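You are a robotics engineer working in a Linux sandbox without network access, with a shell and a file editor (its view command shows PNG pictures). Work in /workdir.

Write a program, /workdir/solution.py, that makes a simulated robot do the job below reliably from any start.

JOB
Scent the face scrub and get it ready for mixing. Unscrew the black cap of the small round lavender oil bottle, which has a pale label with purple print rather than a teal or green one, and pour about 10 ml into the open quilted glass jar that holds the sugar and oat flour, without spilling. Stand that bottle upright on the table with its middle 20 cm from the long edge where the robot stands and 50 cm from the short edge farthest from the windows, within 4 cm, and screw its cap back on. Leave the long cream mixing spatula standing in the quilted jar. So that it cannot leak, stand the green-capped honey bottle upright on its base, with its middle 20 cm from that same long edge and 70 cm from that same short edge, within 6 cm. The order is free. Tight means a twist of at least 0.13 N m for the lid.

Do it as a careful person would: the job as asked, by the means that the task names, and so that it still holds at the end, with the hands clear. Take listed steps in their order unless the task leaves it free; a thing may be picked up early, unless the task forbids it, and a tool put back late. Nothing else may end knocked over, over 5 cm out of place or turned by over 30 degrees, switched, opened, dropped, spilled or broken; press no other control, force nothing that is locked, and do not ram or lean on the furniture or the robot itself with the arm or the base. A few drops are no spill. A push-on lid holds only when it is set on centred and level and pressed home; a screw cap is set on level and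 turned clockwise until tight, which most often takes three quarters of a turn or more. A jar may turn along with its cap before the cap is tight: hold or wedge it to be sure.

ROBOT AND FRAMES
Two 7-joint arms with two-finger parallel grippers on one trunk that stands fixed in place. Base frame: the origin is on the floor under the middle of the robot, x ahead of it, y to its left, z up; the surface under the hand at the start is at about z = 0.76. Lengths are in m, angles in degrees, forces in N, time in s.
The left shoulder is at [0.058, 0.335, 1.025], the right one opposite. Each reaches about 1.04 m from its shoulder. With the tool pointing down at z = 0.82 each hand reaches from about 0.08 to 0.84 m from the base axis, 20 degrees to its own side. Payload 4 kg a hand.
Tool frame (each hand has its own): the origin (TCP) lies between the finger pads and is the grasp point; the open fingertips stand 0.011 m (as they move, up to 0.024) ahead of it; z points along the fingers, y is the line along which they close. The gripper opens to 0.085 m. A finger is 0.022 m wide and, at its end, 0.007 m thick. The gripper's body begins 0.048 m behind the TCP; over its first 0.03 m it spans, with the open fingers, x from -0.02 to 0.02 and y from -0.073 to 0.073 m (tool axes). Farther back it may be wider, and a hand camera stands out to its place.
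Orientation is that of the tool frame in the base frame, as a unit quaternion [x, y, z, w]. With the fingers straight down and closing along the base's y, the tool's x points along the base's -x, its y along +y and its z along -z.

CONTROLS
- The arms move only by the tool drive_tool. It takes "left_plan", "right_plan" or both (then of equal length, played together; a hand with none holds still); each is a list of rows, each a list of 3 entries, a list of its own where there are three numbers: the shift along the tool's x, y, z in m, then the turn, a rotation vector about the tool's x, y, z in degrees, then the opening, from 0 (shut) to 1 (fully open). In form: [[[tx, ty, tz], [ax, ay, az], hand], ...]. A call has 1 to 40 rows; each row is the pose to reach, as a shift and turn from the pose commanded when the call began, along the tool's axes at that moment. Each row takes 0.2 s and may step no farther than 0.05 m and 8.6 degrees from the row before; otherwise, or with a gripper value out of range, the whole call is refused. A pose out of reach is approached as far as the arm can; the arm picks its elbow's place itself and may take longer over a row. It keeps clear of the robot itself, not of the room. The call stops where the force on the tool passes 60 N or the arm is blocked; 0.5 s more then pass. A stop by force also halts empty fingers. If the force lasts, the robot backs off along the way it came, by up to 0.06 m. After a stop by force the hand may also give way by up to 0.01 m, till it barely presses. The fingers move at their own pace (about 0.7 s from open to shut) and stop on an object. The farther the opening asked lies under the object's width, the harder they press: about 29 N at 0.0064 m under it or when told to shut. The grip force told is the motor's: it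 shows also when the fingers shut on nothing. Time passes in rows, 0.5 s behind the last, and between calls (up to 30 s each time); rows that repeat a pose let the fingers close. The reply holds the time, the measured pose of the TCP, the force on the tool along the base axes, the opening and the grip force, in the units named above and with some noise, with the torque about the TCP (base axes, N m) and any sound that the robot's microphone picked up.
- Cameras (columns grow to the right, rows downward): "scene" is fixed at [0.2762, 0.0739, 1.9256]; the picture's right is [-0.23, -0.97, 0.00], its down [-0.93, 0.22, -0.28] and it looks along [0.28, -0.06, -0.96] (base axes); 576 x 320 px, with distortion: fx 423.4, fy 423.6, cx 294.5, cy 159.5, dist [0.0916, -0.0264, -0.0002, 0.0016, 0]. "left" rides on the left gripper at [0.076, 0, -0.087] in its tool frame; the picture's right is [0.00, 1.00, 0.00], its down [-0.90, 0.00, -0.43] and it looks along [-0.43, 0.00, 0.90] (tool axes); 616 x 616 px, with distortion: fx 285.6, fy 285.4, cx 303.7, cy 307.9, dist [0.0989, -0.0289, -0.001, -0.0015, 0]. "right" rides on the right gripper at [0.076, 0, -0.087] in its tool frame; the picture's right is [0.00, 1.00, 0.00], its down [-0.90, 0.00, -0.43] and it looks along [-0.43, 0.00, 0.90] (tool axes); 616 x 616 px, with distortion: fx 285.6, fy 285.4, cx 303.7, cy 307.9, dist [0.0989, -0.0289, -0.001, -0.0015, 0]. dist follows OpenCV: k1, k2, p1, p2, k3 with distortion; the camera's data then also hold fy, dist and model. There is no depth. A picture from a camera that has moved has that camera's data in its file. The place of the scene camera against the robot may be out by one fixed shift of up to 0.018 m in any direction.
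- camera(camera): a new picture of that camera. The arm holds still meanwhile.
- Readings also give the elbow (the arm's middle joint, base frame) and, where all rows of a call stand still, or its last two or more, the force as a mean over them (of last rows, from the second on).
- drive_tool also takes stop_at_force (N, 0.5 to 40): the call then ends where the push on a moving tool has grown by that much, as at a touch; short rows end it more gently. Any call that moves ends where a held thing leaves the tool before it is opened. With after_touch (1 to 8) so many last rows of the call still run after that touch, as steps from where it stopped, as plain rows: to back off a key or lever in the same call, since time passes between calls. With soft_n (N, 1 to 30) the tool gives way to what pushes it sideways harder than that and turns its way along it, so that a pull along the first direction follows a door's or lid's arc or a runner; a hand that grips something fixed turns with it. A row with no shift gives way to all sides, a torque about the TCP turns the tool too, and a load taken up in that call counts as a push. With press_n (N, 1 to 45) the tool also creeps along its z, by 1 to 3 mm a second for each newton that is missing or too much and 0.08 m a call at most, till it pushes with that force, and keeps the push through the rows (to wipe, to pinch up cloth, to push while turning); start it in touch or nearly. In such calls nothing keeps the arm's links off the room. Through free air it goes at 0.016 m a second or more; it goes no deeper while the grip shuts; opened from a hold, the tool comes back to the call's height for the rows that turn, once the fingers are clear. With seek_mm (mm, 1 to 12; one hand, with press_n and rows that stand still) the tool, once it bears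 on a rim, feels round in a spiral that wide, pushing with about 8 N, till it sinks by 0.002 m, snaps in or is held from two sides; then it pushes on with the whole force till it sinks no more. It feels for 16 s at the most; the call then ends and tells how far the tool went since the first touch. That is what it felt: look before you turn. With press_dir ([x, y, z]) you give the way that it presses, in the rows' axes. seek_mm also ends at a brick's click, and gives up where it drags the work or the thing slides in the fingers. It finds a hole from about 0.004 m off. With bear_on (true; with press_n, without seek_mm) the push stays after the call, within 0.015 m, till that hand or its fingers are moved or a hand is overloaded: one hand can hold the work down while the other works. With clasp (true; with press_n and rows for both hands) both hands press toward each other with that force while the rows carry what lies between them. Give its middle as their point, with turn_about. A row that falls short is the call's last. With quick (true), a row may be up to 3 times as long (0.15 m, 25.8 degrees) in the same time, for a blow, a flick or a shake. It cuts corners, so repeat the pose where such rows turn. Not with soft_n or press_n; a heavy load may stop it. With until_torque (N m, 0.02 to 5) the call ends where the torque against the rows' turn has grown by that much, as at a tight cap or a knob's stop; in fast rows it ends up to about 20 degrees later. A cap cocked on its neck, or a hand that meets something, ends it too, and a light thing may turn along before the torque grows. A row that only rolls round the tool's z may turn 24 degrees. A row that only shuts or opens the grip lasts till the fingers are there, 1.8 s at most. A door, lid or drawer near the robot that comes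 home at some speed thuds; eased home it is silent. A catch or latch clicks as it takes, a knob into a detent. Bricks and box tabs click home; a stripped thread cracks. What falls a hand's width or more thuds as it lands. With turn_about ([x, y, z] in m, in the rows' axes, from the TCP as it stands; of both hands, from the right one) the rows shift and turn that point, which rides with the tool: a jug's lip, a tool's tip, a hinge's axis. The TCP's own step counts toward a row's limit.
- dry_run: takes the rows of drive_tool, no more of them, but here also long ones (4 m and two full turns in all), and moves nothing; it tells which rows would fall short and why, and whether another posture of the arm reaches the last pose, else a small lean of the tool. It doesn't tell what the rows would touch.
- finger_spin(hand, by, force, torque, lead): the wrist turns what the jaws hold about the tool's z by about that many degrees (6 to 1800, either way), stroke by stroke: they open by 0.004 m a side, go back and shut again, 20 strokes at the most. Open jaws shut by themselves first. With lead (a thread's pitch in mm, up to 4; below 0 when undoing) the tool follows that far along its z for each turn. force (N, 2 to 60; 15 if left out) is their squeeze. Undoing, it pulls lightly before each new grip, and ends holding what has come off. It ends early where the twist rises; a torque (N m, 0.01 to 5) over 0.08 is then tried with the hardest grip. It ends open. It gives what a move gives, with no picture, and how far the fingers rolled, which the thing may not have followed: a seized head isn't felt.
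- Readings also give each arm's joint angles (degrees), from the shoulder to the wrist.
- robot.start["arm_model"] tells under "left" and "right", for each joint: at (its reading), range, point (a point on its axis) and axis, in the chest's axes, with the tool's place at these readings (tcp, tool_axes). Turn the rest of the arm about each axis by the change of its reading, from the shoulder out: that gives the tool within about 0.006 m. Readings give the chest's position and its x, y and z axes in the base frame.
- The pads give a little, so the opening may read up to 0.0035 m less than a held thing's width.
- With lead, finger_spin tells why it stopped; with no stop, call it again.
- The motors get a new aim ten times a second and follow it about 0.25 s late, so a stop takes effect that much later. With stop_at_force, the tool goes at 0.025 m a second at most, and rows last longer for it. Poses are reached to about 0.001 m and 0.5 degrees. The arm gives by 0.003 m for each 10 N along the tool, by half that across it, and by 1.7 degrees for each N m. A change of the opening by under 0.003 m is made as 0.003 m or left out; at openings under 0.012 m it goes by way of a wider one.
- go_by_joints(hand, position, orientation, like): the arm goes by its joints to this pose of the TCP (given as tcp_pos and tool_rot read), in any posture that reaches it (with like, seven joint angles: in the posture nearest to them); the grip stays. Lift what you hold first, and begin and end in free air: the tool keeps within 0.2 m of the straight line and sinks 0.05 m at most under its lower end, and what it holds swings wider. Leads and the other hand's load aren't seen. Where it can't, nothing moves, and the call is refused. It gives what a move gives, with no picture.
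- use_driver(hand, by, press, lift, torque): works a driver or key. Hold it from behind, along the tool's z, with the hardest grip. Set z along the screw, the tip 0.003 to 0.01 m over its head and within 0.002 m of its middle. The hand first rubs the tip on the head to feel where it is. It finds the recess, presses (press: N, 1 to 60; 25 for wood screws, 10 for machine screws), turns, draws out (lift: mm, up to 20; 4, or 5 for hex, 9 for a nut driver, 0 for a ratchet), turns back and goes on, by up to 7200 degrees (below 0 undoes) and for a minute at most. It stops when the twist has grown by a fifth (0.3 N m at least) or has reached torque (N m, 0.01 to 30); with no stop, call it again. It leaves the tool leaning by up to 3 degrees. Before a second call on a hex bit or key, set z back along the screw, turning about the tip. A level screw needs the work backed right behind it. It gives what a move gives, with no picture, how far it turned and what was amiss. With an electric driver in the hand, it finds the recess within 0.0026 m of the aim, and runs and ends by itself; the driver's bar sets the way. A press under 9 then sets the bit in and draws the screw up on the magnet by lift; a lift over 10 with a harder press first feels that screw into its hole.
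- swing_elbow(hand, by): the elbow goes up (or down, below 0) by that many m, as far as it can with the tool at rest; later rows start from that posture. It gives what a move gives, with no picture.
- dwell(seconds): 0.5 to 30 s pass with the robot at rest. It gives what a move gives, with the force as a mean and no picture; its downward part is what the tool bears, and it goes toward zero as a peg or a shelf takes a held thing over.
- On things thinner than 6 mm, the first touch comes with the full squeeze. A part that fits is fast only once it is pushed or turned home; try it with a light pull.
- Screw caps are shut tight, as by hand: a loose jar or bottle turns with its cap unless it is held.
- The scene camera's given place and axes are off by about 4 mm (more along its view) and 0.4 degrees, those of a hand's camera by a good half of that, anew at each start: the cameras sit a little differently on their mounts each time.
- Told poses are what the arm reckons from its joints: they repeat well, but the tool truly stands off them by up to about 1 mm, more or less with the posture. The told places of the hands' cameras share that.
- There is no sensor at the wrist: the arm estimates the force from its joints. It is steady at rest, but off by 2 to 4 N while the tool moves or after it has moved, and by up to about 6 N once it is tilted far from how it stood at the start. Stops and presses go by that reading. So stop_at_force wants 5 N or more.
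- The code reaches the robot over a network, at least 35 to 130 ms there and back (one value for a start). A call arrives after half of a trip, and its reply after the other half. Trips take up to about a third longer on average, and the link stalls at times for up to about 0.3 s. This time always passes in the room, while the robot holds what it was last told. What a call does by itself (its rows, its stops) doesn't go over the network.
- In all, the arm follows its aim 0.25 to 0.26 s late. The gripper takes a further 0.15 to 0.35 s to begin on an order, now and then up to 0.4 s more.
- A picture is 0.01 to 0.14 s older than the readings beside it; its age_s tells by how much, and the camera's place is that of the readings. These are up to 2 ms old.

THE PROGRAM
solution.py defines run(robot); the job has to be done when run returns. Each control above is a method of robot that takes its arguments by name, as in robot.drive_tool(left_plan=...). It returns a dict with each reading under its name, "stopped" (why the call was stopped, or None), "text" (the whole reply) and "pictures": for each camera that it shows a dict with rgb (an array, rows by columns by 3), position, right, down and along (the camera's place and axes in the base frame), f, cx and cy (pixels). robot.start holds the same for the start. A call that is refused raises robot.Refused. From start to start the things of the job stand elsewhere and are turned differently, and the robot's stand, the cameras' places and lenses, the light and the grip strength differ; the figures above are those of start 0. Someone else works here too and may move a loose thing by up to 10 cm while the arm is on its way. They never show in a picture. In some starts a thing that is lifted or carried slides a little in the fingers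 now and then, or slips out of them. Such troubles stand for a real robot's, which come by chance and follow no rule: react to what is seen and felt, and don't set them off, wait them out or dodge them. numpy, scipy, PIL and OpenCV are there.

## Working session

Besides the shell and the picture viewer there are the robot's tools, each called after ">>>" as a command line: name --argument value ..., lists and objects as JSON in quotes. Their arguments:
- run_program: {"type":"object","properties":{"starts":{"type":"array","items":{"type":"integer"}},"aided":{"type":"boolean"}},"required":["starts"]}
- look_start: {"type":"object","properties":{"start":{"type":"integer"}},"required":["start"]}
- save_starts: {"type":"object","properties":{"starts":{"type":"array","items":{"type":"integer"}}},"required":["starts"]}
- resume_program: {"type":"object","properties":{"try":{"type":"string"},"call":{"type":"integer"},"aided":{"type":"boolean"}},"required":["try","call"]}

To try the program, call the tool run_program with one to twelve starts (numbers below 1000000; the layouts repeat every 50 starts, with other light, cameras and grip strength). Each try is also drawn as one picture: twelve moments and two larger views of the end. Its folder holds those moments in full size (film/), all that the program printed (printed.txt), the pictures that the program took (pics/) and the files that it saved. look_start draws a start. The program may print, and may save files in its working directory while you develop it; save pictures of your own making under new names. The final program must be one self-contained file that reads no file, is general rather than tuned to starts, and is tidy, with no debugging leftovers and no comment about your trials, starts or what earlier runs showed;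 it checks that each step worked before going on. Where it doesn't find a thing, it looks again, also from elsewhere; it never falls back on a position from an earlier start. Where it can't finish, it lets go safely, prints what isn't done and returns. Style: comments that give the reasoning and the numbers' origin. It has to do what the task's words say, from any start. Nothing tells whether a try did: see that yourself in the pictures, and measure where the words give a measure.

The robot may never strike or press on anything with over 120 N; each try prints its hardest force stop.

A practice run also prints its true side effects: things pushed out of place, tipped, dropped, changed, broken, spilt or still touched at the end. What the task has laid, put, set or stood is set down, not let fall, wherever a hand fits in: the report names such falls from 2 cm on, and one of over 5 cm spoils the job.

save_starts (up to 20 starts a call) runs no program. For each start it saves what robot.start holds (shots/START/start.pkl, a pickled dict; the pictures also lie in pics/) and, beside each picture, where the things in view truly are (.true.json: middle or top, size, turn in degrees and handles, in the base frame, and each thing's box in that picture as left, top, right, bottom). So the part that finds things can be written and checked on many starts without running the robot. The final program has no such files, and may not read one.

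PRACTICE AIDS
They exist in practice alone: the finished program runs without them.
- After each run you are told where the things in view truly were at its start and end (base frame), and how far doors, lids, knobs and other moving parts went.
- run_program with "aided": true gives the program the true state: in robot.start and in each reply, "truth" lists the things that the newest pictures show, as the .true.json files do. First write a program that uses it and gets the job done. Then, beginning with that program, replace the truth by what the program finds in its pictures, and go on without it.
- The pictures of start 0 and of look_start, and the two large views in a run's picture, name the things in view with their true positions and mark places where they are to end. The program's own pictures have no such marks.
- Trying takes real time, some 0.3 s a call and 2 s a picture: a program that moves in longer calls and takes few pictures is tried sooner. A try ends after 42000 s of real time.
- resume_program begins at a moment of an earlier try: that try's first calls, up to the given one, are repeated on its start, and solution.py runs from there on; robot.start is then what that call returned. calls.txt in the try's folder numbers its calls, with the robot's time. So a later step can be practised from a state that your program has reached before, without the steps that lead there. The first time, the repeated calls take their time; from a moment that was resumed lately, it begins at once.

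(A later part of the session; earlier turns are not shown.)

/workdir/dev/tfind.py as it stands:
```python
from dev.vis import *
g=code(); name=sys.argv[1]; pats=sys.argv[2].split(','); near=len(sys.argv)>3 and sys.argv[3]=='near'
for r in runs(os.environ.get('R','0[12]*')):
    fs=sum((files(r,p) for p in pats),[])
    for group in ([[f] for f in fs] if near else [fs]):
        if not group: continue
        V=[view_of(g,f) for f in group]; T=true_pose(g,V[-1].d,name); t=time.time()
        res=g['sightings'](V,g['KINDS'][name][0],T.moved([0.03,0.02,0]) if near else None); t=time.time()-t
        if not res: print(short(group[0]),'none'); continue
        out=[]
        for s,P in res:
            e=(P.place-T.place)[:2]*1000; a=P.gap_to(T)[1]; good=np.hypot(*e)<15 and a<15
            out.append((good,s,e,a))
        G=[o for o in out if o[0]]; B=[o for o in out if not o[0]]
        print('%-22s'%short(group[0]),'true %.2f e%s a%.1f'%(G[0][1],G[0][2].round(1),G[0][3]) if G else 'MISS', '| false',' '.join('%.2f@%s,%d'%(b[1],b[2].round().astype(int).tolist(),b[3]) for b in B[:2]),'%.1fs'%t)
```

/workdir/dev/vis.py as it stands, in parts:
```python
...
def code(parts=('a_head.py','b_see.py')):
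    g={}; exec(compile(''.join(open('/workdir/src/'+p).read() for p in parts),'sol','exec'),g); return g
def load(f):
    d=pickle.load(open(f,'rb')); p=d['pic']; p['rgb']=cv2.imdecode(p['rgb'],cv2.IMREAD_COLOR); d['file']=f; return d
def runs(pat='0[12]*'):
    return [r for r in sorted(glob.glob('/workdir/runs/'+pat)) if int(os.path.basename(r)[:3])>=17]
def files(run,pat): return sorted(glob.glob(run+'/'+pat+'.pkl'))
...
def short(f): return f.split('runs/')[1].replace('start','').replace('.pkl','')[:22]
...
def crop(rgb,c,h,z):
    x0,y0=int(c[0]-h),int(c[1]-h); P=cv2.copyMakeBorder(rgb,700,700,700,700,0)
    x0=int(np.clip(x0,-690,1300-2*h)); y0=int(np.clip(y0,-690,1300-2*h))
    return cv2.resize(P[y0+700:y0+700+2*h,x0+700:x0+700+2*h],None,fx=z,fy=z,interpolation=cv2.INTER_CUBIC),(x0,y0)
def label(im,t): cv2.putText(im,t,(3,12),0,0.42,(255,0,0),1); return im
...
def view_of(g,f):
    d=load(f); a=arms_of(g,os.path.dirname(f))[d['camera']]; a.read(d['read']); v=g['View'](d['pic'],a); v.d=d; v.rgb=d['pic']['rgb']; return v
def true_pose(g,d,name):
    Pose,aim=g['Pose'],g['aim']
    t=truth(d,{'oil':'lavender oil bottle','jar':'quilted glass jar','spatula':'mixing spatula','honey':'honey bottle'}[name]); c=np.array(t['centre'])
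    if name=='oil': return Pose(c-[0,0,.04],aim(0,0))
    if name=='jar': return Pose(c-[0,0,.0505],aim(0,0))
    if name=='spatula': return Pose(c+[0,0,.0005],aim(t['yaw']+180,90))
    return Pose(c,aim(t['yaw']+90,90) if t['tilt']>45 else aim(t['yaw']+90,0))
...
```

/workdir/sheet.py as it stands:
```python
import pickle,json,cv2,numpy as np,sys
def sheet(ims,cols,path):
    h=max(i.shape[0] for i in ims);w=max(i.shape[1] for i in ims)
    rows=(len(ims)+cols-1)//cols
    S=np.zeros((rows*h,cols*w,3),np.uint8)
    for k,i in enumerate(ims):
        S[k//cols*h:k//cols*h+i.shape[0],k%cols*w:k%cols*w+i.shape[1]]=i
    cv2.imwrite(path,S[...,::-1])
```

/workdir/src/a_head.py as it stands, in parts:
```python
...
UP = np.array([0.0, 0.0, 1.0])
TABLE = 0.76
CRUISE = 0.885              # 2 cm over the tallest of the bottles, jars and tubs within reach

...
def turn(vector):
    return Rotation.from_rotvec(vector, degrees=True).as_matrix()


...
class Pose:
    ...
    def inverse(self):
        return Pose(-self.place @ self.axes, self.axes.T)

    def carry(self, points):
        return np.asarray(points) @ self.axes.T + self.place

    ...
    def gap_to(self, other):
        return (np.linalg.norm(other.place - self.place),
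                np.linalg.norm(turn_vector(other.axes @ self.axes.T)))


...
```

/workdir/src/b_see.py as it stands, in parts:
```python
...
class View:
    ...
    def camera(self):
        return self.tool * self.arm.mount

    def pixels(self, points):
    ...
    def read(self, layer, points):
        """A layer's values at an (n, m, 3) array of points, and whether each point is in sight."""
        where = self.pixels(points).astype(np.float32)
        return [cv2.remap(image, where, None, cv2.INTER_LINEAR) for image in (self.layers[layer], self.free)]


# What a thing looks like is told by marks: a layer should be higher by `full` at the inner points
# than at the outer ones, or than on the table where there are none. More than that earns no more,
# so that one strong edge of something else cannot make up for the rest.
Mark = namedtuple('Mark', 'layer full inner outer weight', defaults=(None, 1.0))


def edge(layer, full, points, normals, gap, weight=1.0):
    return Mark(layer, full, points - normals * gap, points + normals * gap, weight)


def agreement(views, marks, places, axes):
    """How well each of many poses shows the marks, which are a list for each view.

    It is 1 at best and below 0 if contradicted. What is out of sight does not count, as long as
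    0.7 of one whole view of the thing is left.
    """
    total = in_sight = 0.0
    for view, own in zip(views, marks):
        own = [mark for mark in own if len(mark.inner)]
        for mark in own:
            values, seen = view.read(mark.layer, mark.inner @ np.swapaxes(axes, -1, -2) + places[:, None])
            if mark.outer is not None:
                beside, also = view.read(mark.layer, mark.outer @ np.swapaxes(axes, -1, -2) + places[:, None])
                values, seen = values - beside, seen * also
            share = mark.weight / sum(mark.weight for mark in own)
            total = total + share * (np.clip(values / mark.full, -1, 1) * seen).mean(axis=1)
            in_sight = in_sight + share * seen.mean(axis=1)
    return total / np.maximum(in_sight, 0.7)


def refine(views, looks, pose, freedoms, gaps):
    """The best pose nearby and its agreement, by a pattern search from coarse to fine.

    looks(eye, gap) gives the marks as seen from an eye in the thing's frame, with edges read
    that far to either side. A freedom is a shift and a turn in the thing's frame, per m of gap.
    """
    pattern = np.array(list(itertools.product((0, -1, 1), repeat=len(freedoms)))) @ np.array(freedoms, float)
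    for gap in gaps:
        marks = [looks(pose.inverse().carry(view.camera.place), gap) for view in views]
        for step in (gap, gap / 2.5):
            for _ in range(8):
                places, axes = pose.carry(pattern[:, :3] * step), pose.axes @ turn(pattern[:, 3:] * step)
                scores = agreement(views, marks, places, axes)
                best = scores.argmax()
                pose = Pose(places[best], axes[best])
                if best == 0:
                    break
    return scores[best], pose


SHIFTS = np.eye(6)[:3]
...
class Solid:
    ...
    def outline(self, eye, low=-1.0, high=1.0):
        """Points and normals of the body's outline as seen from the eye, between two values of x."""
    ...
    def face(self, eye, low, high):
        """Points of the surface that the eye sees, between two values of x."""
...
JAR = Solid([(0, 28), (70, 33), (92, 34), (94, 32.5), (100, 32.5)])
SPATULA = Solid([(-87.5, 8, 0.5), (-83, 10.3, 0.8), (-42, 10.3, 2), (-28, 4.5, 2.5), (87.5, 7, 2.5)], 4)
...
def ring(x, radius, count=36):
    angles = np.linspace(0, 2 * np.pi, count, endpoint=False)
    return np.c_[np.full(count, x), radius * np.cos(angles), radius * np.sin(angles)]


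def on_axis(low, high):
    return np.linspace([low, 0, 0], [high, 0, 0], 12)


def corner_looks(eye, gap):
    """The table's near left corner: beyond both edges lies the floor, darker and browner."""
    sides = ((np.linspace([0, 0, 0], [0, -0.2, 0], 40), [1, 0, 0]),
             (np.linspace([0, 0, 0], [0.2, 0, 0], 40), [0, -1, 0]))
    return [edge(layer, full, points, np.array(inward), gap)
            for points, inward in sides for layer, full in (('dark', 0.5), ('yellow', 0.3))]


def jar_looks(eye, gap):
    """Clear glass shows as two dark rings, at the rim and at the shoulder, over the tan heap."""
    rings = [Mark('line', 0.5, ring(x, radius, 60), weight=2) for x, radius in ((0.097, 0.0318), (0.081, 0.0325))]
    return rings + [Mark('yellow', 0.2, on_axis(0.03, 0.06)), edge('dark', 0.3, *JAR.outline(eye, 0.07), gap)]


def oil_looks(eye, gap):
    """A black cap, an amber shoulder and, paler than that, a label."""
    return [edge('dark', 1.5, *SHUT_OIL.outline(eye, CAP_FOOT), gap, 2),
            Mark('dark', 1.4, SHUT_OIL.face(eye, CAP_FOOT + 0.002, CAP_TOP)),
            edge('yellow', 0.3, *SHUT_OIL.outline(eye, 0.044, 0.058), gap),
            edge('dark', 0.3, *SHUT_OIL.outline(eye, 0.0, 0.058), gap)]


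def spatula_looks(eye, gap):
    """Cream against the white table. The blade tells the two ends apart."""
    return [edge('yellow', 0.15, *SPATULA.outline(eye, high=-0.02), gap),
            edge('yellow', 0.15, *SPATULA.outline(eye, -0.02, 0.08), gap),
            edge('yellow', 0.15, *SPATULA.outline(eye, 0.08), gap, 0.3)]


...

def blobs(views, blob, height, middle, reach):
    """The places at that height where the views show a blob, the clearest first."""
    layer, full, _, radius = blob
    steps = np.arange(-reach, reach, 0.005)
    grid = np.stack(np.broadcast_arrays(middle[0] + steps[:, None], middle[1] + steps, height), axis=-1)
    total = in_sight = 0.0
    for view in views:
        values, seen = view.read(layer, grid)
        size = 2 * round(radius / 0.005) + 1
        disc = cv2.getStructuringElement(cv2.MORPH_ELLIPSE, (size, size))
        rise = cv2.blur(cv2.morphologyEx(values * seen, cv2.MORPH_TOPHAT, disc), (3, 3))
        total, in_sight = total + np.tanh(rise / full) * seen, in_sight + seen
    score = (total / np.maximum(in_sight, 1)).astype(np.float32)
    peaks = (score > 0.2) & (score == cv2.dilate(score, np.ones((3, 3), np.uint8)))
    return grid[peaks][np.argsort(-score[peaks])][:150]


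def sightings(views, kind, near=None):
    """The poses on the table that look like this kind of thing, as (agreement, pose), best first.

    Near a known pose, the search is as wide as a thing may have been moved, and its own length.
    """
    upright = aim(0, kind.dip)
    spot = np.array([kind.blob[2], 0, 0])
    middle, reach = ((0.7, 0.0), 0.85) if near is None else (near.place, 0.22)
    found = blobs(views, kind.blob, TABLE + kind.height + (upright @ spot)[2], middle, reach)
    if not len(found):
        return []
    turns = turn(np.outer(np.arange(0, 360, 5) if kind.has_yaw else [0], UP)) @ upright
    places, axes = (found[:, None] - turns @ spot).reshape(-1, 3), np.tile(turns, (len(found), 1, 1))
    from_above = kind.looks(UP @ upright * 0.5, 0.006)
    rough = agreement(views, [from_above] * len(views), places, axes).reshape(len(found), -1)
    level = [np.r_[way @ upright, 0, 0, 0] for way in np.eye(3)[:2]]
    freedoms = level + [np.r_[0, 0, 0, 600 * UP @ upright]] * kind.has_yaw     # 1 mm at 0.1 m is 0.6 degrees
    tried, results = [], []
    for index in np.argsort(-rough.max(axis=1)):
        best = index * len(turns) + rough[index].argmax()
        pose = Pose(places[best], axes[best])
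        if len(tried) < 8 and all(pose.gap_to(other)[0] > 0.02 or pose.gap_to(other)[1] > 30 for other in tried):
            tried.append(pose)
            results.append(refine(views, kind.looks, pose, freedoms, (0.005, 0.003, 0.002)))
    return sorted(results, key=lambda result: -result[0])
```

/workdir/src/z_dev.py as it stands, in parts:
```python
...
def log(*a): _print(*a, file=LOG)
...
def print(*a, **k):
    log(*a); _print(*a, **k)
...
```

```bash
cd /workdir; python - <<'E'
s=open('src/b_see.py').read()
i=s.index('# What a thing looks like'); j=s.index('def refine')
s=s[:i]+'''# What a thing looks like is told by marks: a layer should be higher by `full` at the inner points
# than at the outer ones, or than `zero` where there are none. More than that earns no more, so
# that one strong edge of something else cannot make up for the rest.
Mark = namedtuple('Mark', 'layer full inner outer weight zero', defaults=(None, 1.0, 0.0))


def edge(layer, full, points, normals, gap, weight=1.0):
    return Mark(layer, full, points - normals * gap, points + normals * gap, weight)


def agreement(views, marks, places, axes):
    """How well each of many poses shows the marks, which are a list for each view: 1 at best.

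    It is a geometric mean, so each mark has to be there. One that is out of sight counts 0.3.
    """
    logs = []
    for same in zip(*marks):
        total, in_sight = np.full(len(places), 0.3 * 0.15), 0.15
        for view, mark in zip(views, same):
            if not len(mark.inner):
                continue
            values, seen = view.read(mark.layer, mark.inner @ np.swapaxes(axes, -1, -2) + places[:, None])
            if mark.outer is not None:
                beside, also = view.read(mark.layer, mark.outer @ np.swapaxes(axes, -1, -2) + places[:, None])
                values, seen = values - beside, seen * also
            total += (np.clip((values - mark.zero) / mark.full, -1, 1) * seen).mean(axis=1)
            in_sight += seen.mean(axis=1)
        logs.append(np.log(np.maximum(total / in_sight, -0.1) + 0.15))
    return np.exp(np.average(logs, axis=0, weights=[mark.weight for mark in marks[0]])) - 0.15


'''+s[j:]
i=s.index('def jar_looks'); j=s.index('def oil_looks')
s=s[:i]+'''def jar_looks(eye, gap):
    """Clear glass shows as two dark rings, at the rim and at the shoulder, over the tan heap."""
    blur = np.linspace(-1, 1, 3)[:, None, None] * (gap - 0.002) * ring(0, 1, 60)
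    rings = [Mark('line', 0.3, (ring(x, radius, 60) + blur).reshape(-1, 3))
             for x, radius in ((0.097, 0.0318), (0.081, 0.0325))]
    return rings + [Mark('yellow', 0.2, on_axis(0.03, 0.06), weight=0.5),
                    Mark('dark', -0.2, on_axis(0.09, 0.11), weight=0.5, zero=0.7),
                    edge('line', 0.2, *JAR.outline(eye), gap)]


'''+s[j:]
s=s.replace("""*SPATULA.outline(eye, 0.08), gap, 0.3)]""","""*SPATULA.outline(eye, 0.08), gap, 0.3),
            Mark('dark', -0.2, on_axis(-0.08, 0.08), weight=0.5, zero=0.7)]""")
s=s.replace("def blobs(views, blob, height, middle, reach):","def blobs(views, blob, height, low, high):")
s=s.replace("""    steps = np.arange(-reach, reach, 0.005)
    grid = np.stack(np.broadcast_arrays(middle[0] + steps[:, None], middle[1] + steps, height), axis=-1)
""","""    grid = np.moveaxis(np.mgrid[low[0]:high[0]:0.005, low[1]:high[1]:0.005, height:height:1j][..., 0], 0, -1)
""")
s=s.replace("def sightings(views, kind, near=None):","def sightings(views, kind, corner, near=None):")
s=s.replace("""    middle, reach = ((0.7, 0.0), 0.85) if near is None else (near.place, 0.22)
    found = blobs(views, kind.blob, TABLE + kind.height + (upright @ spot)[2], middle, reach)
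""","""    low, high = corner.place[:2] - [0, TABLE_SIZE[1]], corner.place[:2] + [TABLE_SIZE[0], 0]
    if near is not None:
        low, high = np.maximum(low, near.place[:2] - 0.22), np.minimum(high, near.place[:2] + 0.22)
    found = blobs(views, kind.blob, TABLE + kind.height + (upright @ spot)[2], low, high)
""")
s+='''

def find_corner(views):
    """The pose of the table's near left corner, with x along the short edge; None if not seen."""
    places = np.mgrid[0.1:0.6:0.01, 0.3:1.1:0.01, TABLE:TABLE:1j].reshape(3, -1).T
    rough = agreement(views, [corner_looks(None, 0.012)] * len(views), places, np.eye(3))
    score, corner = refine(views, corner_looks, Pose(places[rough.argmax()], np.eye(3)),
                           np.r_[SHIFTS[:2], [[0, 0, 0, 0, 0, 300]]], (0.012, 0.006, 0.003))
    return score, corner
'''
open('src/b_see.py','w').write(s)
s=open('src/a_head.py').read()
s=s.replace("TABLE = 0.76\n","TABLE, TABLE_SIZE = 0.76, (0.76, 1.36)      # the height of its top; its depth and its length\n")
open('src/a_head.py','w').write(s)
s=open('dev/vis.py').read()
s+='''
def true_corner(g,run):
    d=load(files(run,'004*')[0]); c=np.array(d['all']['honey bottle']['centre'])-[0.766-0.35,-0.009-0.65,0.028]; return g['Pose'](c,np.eye(3))
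'''
open('dev/vis.py','w').write(s)
s=open('dev/tfind.py').read()
s=s.replace("[name][0],T","[name][0],true_corner(g,r),T")
open('dev/tfind.py','w').write(s)
E
cat > t.py <<'E'
from dev.vis import *
g=code()
for r in runs():
    V=[view_of(g,f) for f in files(r,'00[1-4]*')]; t=time.time(); s,P=g['find_corner'](V); T=true_corner(g,r)
    print(short(r+'/'),'%.2f'%s,((P.place-T.place)*1000).round(1),g['turn_vector'](P.axes).round(2),'%.1fs'%(time.time()-t))
E
export OMP_NUM_THREADS=1; (python -m dev.tfind spatula '00[1-4]*' > v/1.txt &  python -m dev.tfind jar '00[1-4]*' > v/2.txt; python t.py; wait); cat v/1.txt v/2.txt
```

```text
017_1/ 0.74 [ 4.3 -2.3  0. ] [ 0.    0.   -0.54] 0.4s
017_3/ 0.71 [ 2.5 -2.8  0. ] [0. 0. 0.] 0.3s
018_1/ 0.74 [ 4.3 -2.5  0. ] [ 0.    0.   -0.54] 0.3s
018_3/ 0.71 [ 2.4 -4.   0. ] [0.   0.   0.36] 0.3s
019_4/ 0.58 [ 1.2 -0.   0. ] [0.   0.   0.54] 0.3s
019_5/ 0.76 [1.2 0.2 0. ] [0.   0.   0.18] 0.3s
019_6/ 0.44 [ 3.5 -0.5  0. ] [ 0.    0.   -0.18] 0.3s
019_7/ 0.74 [-0.6  1.3  0. ] [0.   0.   0.36] 0.3s
019_8/ 0.66 [ 1.6 -2.3  0. ] [ 0.    0.   -0.18] 0.3s
019_9/ 0.48 [1.2 0.3 0. ] [ 0.    0.   -0.36] 0.3s
020_0/ 0.74 [1.2 0.6 0. ] [0.   0.   0.18] 0.3s
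020_10/ 0.57 [0.6 2.4 0. ] [0.   0.   0.18] 0.3s
020_11/ 0.64 [2.4 1.2 0. ] [0. 0. 0.] 0.3s
020_12/ 0.57 [1.7 1.9 0. ] [ 0.    0.   -0.18] 0.3s
020_13/ 0.57 [ 2.4 -2.8  0. ] [ 0.  0. -0.] 0.3s
020_14/ 0.66 [1.2 0.6 0. ] [0. 0. 0.] 0.3s
020_15/ 0.68 [ 2.4 -1.1  0. ] [0.   0.   0.18] 0.3s
020_16/ 0.66 [ 0.6 -2.3  0. ] [ 0.    0.   -0.54] 0.3s
020_4/ 0.58 [ 1.2 -0.   0. ] [0.   0.   0.54] 0.3s
020_6/ 0.43 [ 3.6 -1.2  0. ] [0. 0. 0.] 0.3s
020_7/ 0.73 [-0.   2.5  0. ] [ 0.    0.   -0.18] 0.3s
020_9/ 0.48 [1.2 0.3 0. ] [ 0.    0.   -0.36] 0.3s
017_1/001_outlook_r    true 0.70 e[ 1.7 -1.1] a0.3 | false 0.54@[2, -2],178 0.46@[-234, 812],179 1.5s
017_3/001_outlook_r    true 0.82 e[-1.1 -0.8] a0.3 | false 0.60@[-1, -1],178 0.60@[-1, -1],178 1.3s
018_1/001_outlook_r    true 0.70 e[ 1.7 -1.1] a0.3 | false 0.53@[2, -2],178 0.46@[-233, 812],179 1.3s
018_3/001_outlook_r    true 0.82 e[-1.1 -0.8] a0.3 | false 0.60@[-1, -1],178 0.60@[-1, -1],178 1.3s
019_4/001_outlook_r    true 0.80 e[-1.4  2.1] a0.5 | false 0.58@[-1, 1],177 0.58@[-1, 1],177 1.2s
019_5/001_outlook_r    true 0.77 e[ 1.3 -0.4] a0.2 | false 0.60@[2, 0],178 0.60@[2, 0],178 1.4s
019_6/001_outlook_r    true 0.72 e[-0.1 -1.9] a0.0 | false 0.54@[0, -3],178 0.53@[0, -2],178 1.1s
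019_7/001_outlook_r    true 0.73 e[1.  1.6] a0.2 | false 0.55@[1, 2],178 0.55@[1, 2],178 1.3s
019_8/001_outlook_r    true 0.63 e[0.5 0.6] a0.2 | false 0.48@[0, 2],177 0.48@[0, 2],177 1.4s
019_9/001_outlook_r    true 0.63 e[1.4 0.2] a0.2 | false 0.48@[2, 1],177 0.48@[2, 0],177 1.4s
020_0/001_outlook_r    true 0.70 e[-0.   0.4] a0.1 | false 0.53@[1, 1],178 0.53@[1, 1],178 1.4s
020_10/001_outlook_r   true 0.83 e[1.3 2. ] a0.1 | false 0.62@[1, 2],178 0.62@[1, 3],177 1.4s
020_11/001_outlook_r   true 0.58 e[-2.8  1.8] a0.9 | false 0.51@[-3, 2],177 0.51@[-4, 1],177 1.5s
020_12/001_outlook_r   true 0.69 e[-0.6  0.6] a0.2 | false 0.52@[0, 1],179 0.52@[0, 0],178 1.3s
020_13/001_outlook_r   true 0.68 e[0.5 0. ] a0.3 | false 0.53@[2, -2],178 0.53@[2, -1],178 1.5s
020_14/001_outlook_r   true 0.71 e[1.8 1.3] a0.7 | false 0.53@[2, 2],178 0.53@[2, 1],178 1.3s
020_15/001_outlook_r   true 0.72 e[-1.   1.6] a0.3 | false 0.55@[-1, 1],178 0.54@[-1, 1],178 1.2s
020_16/001_outlook_r   true 0.70 e[0.3 1.3] a0.5 | false 0.51@[1, 1],177 0.51@[1, 1],177 1.3s
020_4/001_outlook_r    true 0.80 e[-1.4  2.1] a0.5 | false 0.58@[-1, 1],177 0.58@[-1, 1],177 1.1s
020_6/001_outlook_r    true 0.72 e[-0.1 -1.9] a0.0 | false 0.54@[1, -2],178 0.54@[0, -3],178 1.1s
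020_7/001_outlook_r    true 0.73 e[1.  1.6] a0.2 | false 0.55@[1, 2],178 0.55@[1, 2],178 1.3s
020_9/001_outlook_r    true 0.64 e[ 1.6 -0.3] a0.2 | false 0.48@[2, 0],178 0.48@[2, 1],178 1.3s
017_1/001_outlook_r    true 0.53 e[-3.6 -4. ] a0.0 | false 0.45@[151, 582],0 0.40@[71, 542],0 0.4s
017_3/001_outlook_r    true 0.62 e[-0.  -1.2] a0.0 | false 0.46@[111, 681],0 0.31@[-304, 755],0 0.5s
018_1/001_outlook_r    true 0.53 e[-3.6 -4. ] a0.0 | false 0.45@[150, 582],0 0.43@[123, 564],0 0.4s
018_3/001_outlook_r    true 0.61 e[-0.6 -0.8] a0.0 | false 0.46@[110, 681],0 0.30@[-302, 758],0 0.4s
019_4/001_outlook_r    true 0.63 e[-1.   1.8] a0.0 | false 0.48@[137, 643],0 0.41@[114, 628],0 0.4s
019_5/001_outlook_r    true 0.65 e[5.  1.2] a0.0 | false 0.46@[137, 703],0 0.44@[107, 682],0 0.4s
019_6/001_outlook_r    MISS | false 0.51@[178, 742],0 0.43@[154, 729],0 0.4s
019_7/001_outlook_r    true 0.66 e[0.8 3.2] a0.0 | false 0.46@[141, 595],0 0.43@[176, 615],0 0.4s
019_8/001_outlook_r    true 0.57 e[ 1.2 -0.2] a0.0 | false 0.43@[98, 568],0 0.38@[16, 528],0 0.4s
019_9/001_outlook_r    true 0.75 e[ 2.  -0.2] a0.0 | false 0.46@[505, 778],0 0.39@[425, 739],0 0.4s
020_0/001_outlook_r    true 0.76 e[ 1. -0.] a0.0 | false 0.44@[474, 783],0 0.37@[388, 751],0 0.4s
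020_10/001_outlook_r   true 0.69 e[3. 2.] a0.0 | false 0.43@[380, 889],0 0.27@[153, -327],0 0.4s
020_11/001_outlook_r   true 0.61 e[ 0.2 -0. ] a0.0 | false 0.50@[185, 741],0 0.42@[160, 727],0 0.4s
020_12/001_outlook_r   true 0.60 e[ 1.6 -1.8] a0.0 | false 0.45@[114, 817],0 0.39@[89, 804],0 0.4s
020_13/001_outlook_r   true 0.64 e[ 3.8 -0. ] a0.0 | false 0.46@[105, 600],0 0.43@[128, 617],0 0.4s
020_14/001_outlook_r   true 0.66 e[4.2 1. ] a0.0 | false 0.47@[155, 727],0 0.39@[129, 715],0 0.4s
020_15/001_outlook_r   true 0.58 e[0.2 1. ] a0.0 | false 0.47@[125, 578],0 0.40@[100, 563],0 0.4s
020_16/001_outlook_r   true 0.58 e[2.8 1.6] a0.0 | false 0.49@[316, 667],0 0.39@[233, 636],0 0.4s
020_4/001_outlook_r    true 0.63 e[-1.   1.8] a0.0 | false 0.48@[137, 643],0 0.41@[114, 628],0 0.4s
020_6/001_outlook_r    MISS | false 0.49@[178, 742],0 0.38@[102, 706],0 0.4s
020_7/001_outlook_r    true 0.66 e[0.8 3.2] a0.0 | false 0.47@[140, 596],0 0.42@[64, 563],0 0.4s
020_9/001_outlook_r    true 0.76 e[ 2.  -0.2] a0.0 | false 0.46@[505, 777],0 0.40@[479, 765],0 0.4s
```

```bash
cd /workdir; cat > t.py <<'E'
from dev.vis import *
g=code(); K=g['KINDS']['jar'][0]
def parts(V,P,gap=0.002):
    M=[K.looks(P.inverse().carry(v.camera.place),gap) for v in V]
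    return np.round([g['agreement'](V,[[m[k]] for m in M],P.place[None],P.axes[None])[0] for k in range(len(M[0]))],2)
ims=[]
for r in runs('020_start*')[::2]+runs('020_start6')+runs('018_start1'):
    V=[view_of(g,f) for f in files(r,'00[1-4]*')]; T=true_pose(g,V[0].d,'jar'); C=true_corner(g,r)
    s,P=g['refine'](V,K.looks,T,np.eye(6)[1:3],(0.003,0.002))
    B=g['blobs'](V,K.blob,0.805,C.place[:2]-[0,1.36],C.place[:2]+[.76,0]); dd=np.linalg.norm(B[:,:2]-T.place[:2],axis=1)
    F=[x for x in g['sightings'](V,K,C) if x[1].gap_to(T)[0]>0.03][0]
    print(short(r+'/'),'%.2f'%s,parts(V,P),len(B),dd.argmin(),dd.min().round(3),'false %.2f'%F[0],parts(V,F[1]),(F[1].place-C.place).round(2))
E
python t.py
```

```text
020_0/ 0.77 [0.77 0.74 0.93 0.95 0.65] 107 3 0.017 false 0.44 [0.3  0.57 0.61 0.3  0.5 ] [ 0.73 -0.07  0.  ]
020_11/ 0.61 [0.52 0.63 0.94 0.91 0.43] 120 3 0.008 false 0.50 [0.41 0.39 0.65 0.87 0.51] [ 0.73 -0.07  0.  ]
020_13/ 0.65 [0.46 0.67 0.95 0.95 0.58] 117 8 0.003 false 0.46 [0.32 0.4  0.63 0.88 0.43] [ 0.73 -0.07  0.  ]
020_15/ 0.60 [0.41 0.57 0.95 0.92 0.59] 109 5 0.002 false 0.47 [0.33 0.42 0.69 0.75 0.46] [ 0.73 -0.07  0.  ]
020_4/ 0.63 [0.46 0.54 0.9  0.95 0.66] 105 6 0.004 false 0.48 [0.39 0.37 0.58 0.87 0.5 ] [ 0.73 -0.07  0.  ]
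020_7/ 0.65 [0.49 0.63 0.95 0.95 0.58] 127 6 0.01 false 0.47 [0.33 0.39 0.62 0.91 0.46] [ 0.72 -0.07  0.  ]
020_6/ 0.61 [0.41 0.58 0.93 0.95 0.59] 83 7 0.014 false 0.49 [0.41 0.41 0.5  0.84 0.52] [ 0.74 -0.07  0.  ]
018_1/ 0.53 [0.43 0.34 0.95 0.95 0.51] 124 5 0.005 false 0.45 [0.3  0.61 0.69 0.3  0.48] [ 0.74 -0.08  0.  ]
```

```bash
cd /workdir; python - <<'E'
s=open('src/b_see.py').read()
s=s.replace("""                    Mark('dark', -0.2, on_axis(0.09, 0.11), weight=0.5, zero=0.7),
""","""                    Mark('dark', -0.3, JAR.face(eye, 0.0, 0.1), zero=0.8),
""")
s=s.replace("""    peaks = (score > 0.2) & (score == cv2.dilate(score, np.ones((3, 3), np.uint8)))
    return grid[peaks][np.argsort(-score[peaks])][:150]
""","""    peaks = (score > 0.2) & (score == cv2.dilate(score, np.ones((spacing, spacing), np.uint8)))
    return grid[peaks][np.argsort(-score[peaks])]
""").replace("def blobs(views, blob, height, low, high):","def blobs(views, blob, height, low, high, spacing):")
s=s.replace("""    found = blobs(views, kind.blob, TABLE + kind.height + (upright @ spot)[2], low, high)
    if not len(found):
        return []
    turns = turn(np.outer(np.arange(0, 360, 5) if kind.has_yaw else [0], UP)) @ upright
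""","""    found = blobs(views, kind.blob, TABLE + kind.height + (upright @ spot)[2], low, high, 3 if kind.has_yaw else 1)
    if not len(found):
        return []
    turns = turn(np.outer(np.arange(0, 360, 5) if kind.has_yaw else [0], UP)) @ upright
    found = found[:8000 // len(turns)]
""")
s=s.replace("""    from_above = kind.looks(UP @ upright * 0.5, 0.006)
    rough = agreement(views, [from_above] * len(views), places, axes).reshape(len(found), -1)
""","""    eye = UP @ upright * 0.5 if kind.has_yaw else np.array([0.35, 0, -0.25])
    rough = agreement(views, [kind.looks(eye, 0.006)] * len(views), places, axes).reshape(len(found), -1)
""")
s=s.replace("""    for index in np.argsort(-rough.max(axis=1)):
""","""    for index in np.argsort(-rough.max(axis=1))[:300]:
""")
open('src/b_see.py','w').write(s)
s=open('dev/tfind.py').read()
s=s.replace("'%.1fs'%t)","'%.1fs'%t,flush=True)")
open('dev/tfind.py','w').write(s)
E
export OMP_NUM_THREADS=1; (R='0[12][890]*' python -m dev.tfind honey '00[1-4]*' > v/1.txt &  R='0[12][890]*' python -m dev.tfind jar '00[1-4]*' > v/2.txt; wait); cat v/1.txt v/2.txt
```

```text
018_1/001_outlook_r    true 0.47 e[1.  3.4] a3.4 | false 0.50@[400, 628],178 0.39@[361, 608],176 1.2s
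018_3/001_outlook_r    true 0.50 e[-6.2  5.6] a5.3 | false 0.48@[360, 532],81 0.48@[387, 548],103 1.2s
019_4/001_outlook_r    true 0.51 e[-4.4  6. ] a4.0 | false 0.49@[368, 328],66 0.48@[364, 536],80 1.2s
019_5/001_outlook_r    true 0.52 e[-2.3  6.1] a4.3 | false 0.49@[391, 637],178 0.42@[382, 359],123 1.3s
019_6/001_outlook_r    true 0.48 e[-3.3  4. ] a4.8 | false 0.54@[397, 628],170 0.53@[398, 558],125 1.3s
019_7/001_outlook_r    true 0.49 e[-3.2  8.4] a4.5 | false 0.46@[350, 530],80 0.44@[342, 526],93 1.2s
019_8/001_outlook_r    true 0.49 e[-4.3  4.9] a4.6 | false 0.50@[388, 630],178 0.49@[298, 568],18 1.1s
019_9/001_outlook_r    true 0.47 e[-4.   7.5] a5.3 | false 0.54@[369, 330],71 0.52@[379, 623],170 1.2s
020_0/001_outlook_r    true 0.47 e[-7.5  9.8] a6.8 | false 0.49@[351, 523],97 0.44@[350, 530],122 1.2s
020_10/001_outlook_r   true 0.49 e[-2.8 10.8] a5.1 | false 0.49@[384, 545],100 0.49@[350, 523],97 1.2s
020_11/001_outlook_r   true 0.47 e[-6.4 10.3] a8.0 | false 0.53@[360, 532],79 0.51@[386, 545],101 1.2s
020_12/001_outlook_r   true 0.52 e[ 3.8 -4.3] a3.4 | false 0.51@[363, 327],68 0.46@[356, 535],80 1.2s
020_13/001_outlook_r   MISS | false 0.48@[359, 540],80 0.47@[383, 633],178 1.2s
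020_14/001_outlook_r   true 0.50 e[-2.8  8.6] a5.2 | false 0.54@[387, 628],170 0.50@[371, 330],71 1.1s
020_15/001_outlook_r   true 0.51 e[-4.5  6.2] a4.3 | false 0.51@[366, 332],65 0.47@[395, 630],176 1.2s
020_16/001_outlook_r   true 0.45 e[-1.4  7.5] a4.7 | false 0.51@[349, 520],95 0.50@[380, 536],101 1.2s
020_4/001_outlook_r    true 0.51 e[-4.4  6. ] a4.0 | false 0.49@[368, 328],66 0.48@[364, 536],80 1.2s
020_6/001_outlook_r    true 0.49 e[-2.4  4.2] a4.9 | false 0.54@[396, 627],170 0.51@[399, 558],126 1.2s
020_7/001_outlook_r    true 0.48 e[-3.4  8.5] a5.0 | false 0.45@[349, 531],80 0.44@[358, 325],69 1.1s
020_9/001_outlook_r    true 0.48 e[-4.   6.9] a5.3 | false 0.48@[382, 550],101 0.48@[356, 533],80 1.1s
018_1/001_outlook_r    true 0.56 e[-3.6 -4. ] a0.0 | false 0.37@[71, 543],0 0.34@[97, 556],0 1.3s
018_3/001_outlook_r    true 0.64 e[-0.6 -0.8] a0.0 | false 0.40@[110, 681],0 0.37@[34, 645],0 1.3s
019_4/001_outlook_r    true 0.65 e[-1.6  2.2] a0.0 | false 0.35@[136, 643],0 0.34@[114, 628],0 1.2s
019_5/001_outlook_r    true 0.68 e[4.6 0.6] a0.0 | false 0.36@[169, 512],0 0.34@[117, 663],0 1.2s
019_6/001_outlook_r    true 0.63 e[ 2.4 -2.4] a0.0 | false 0.36@[151, 729],0 0.36@[126, 717],0 1.2s
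019_7/001_outlook_r    true 0.68 e[1.6 3.2] a0.0 | false 0.42@[176, 615],0 0.40@[142, 596],0 1.4s
019_8/001_outlook_r    true 0.61 e[ 1.2 -0.2] a0.0 | false 0.36@[131, 405],0 0.36@[117, 484],0 1.2s
019_9/001_outlook_r    true 0.76 e[ 2. -0.] a0.0 | false 0.37@[504, 778],0 0.35@[427, 740],0 1.1s
020_0/001_outlook_r    true 0.76 e[ 1.2 -0. ] a0.0 | false 0.32@[500, 674],0 0.32@[443, 766],0 1.2s
020_10/001_outlook_r   true 0.68 e[3. 2.] a0.0 | false 0.35@[376, 887],0 0.34@[304, 845],0 1.1s
020_11/001_outlook_r   true 0.64 e[ 0.2 -0. ] a0.0 | false 0.41@[184, 741],0 0.39@[208, 754],0 1.2s
020_12/001_outlook_r   true 0.63 e[ 1.6 -1.8] a0.0 | false 0.52@[-15, 1],0 0.43@[133, 830],0 1.2s
020_13/001_outlook_r   true 0.67 e[ 3.8 -0. ] a0.0 | false 0.43@[-16, -10],0 0.36@[-308, 611],0 1.3s
020_14/001_outlook_r   true 0.69 e[4.2 1. ] a0.0 | false 0.38@[155, 727],0 0.38@[-15, 21],0 1.3s
020_15/001_outlook_r   true 0.61 e[0.2 1. ] a0.0 | false 0.43@[-17, 8],0 0.35@[99, 563],0 1.2s
020_16/001_outlook_r   true 0.60 e[2.4 1.6] a0.0 | false 0.40@[316, 667],0 0.37@[291, 653],0 1.3s
020_4/001_outlook_r    true 0.65 e[-1.6  2.2] a0.0 | false 0.35@[136, 643],0 0.34@[114, 628],0 1.2s
020_6/001_outlook_r    true 0.63 e[ 2.8 -2.8] a0.0 | false 0.37@[156, 730],0 0.36@[102, 705],0 1.2s
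020_7/001_outlook_r    true 0.68 e[0.8 3.2] a0.0 | false 0.43@[157, 605],0 0.42@[181, 618],0 1.3s
020_9/001_outlook_r    true 0.76 e[ 1.4 -0. ] a0.0 | false 0.36@[504, 776],0 0.35@[426, 739],0 1.1s
```

```bash
cd /workdir; cat > t.py <<'E'
from dev.vis import *
g=code(); K=g['KINDS']['honey'][0]
def parts(V,P,gap=0.002):
    M=[K.looks(P.inverse().carry(v.camera.place),gap) for v in V]
    return np.round([g['agreement'](V,[[m[k]] for m in M],P.place[None],P.axes[None])[0] for k in range(len(M[0]))],2)
ims=[]
for r in runs('020_start*')[:2]:
  for f in files(r,'00[247]*'):
    v=view_of(g,f); T=true_pose(g,v.d,'honey'); print(short(f),parts([v],T))
    c=v.pixels(T.place); h=int(0.125*285/np.linalg.norm(T.place-v.camera.place)); z=280/(2*h)
    for L,sc in (('rgb',0),('dark',1.2),('yellow',0.8),('green',0.5),('line',0.6),('red',0.4)):
        src=v.rgb if L=='rgb' else np.dstack([np.clip(60+v.layers[L]/sc*195,0,255).astype(np.uint8)]*3)
        im,o=crop(src,c,h,z); im=cv2.resize(im,(280,280))
        if L=='rgb':
            for m in K.looks(T.inverse().carry(v.camera.place),0.0): mark(im,v.pixels(T.carry(m.inner)),z=z,o=o)
        ims.append(label(im,L))
sheet(ims,6,'v/a.png')
E
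python t.py
```

```text
020_0/002_outlook_r [ 0.46  0.83  0.9  -0.06]
020_0/004_outlook_l [0.48 0.82 0.88 0.17]
020_0/007_hover_over_r [0.76 0.89 0.81 0.01]
020_10/002_outlook_r [ 0.36  0.87  0.9  -0.03]
020_10/004_outlook_l [0.39 0.81 0.87 0.12]
020_10/007_hover_over_ [0.43 0.87 0.83 0.07]
```

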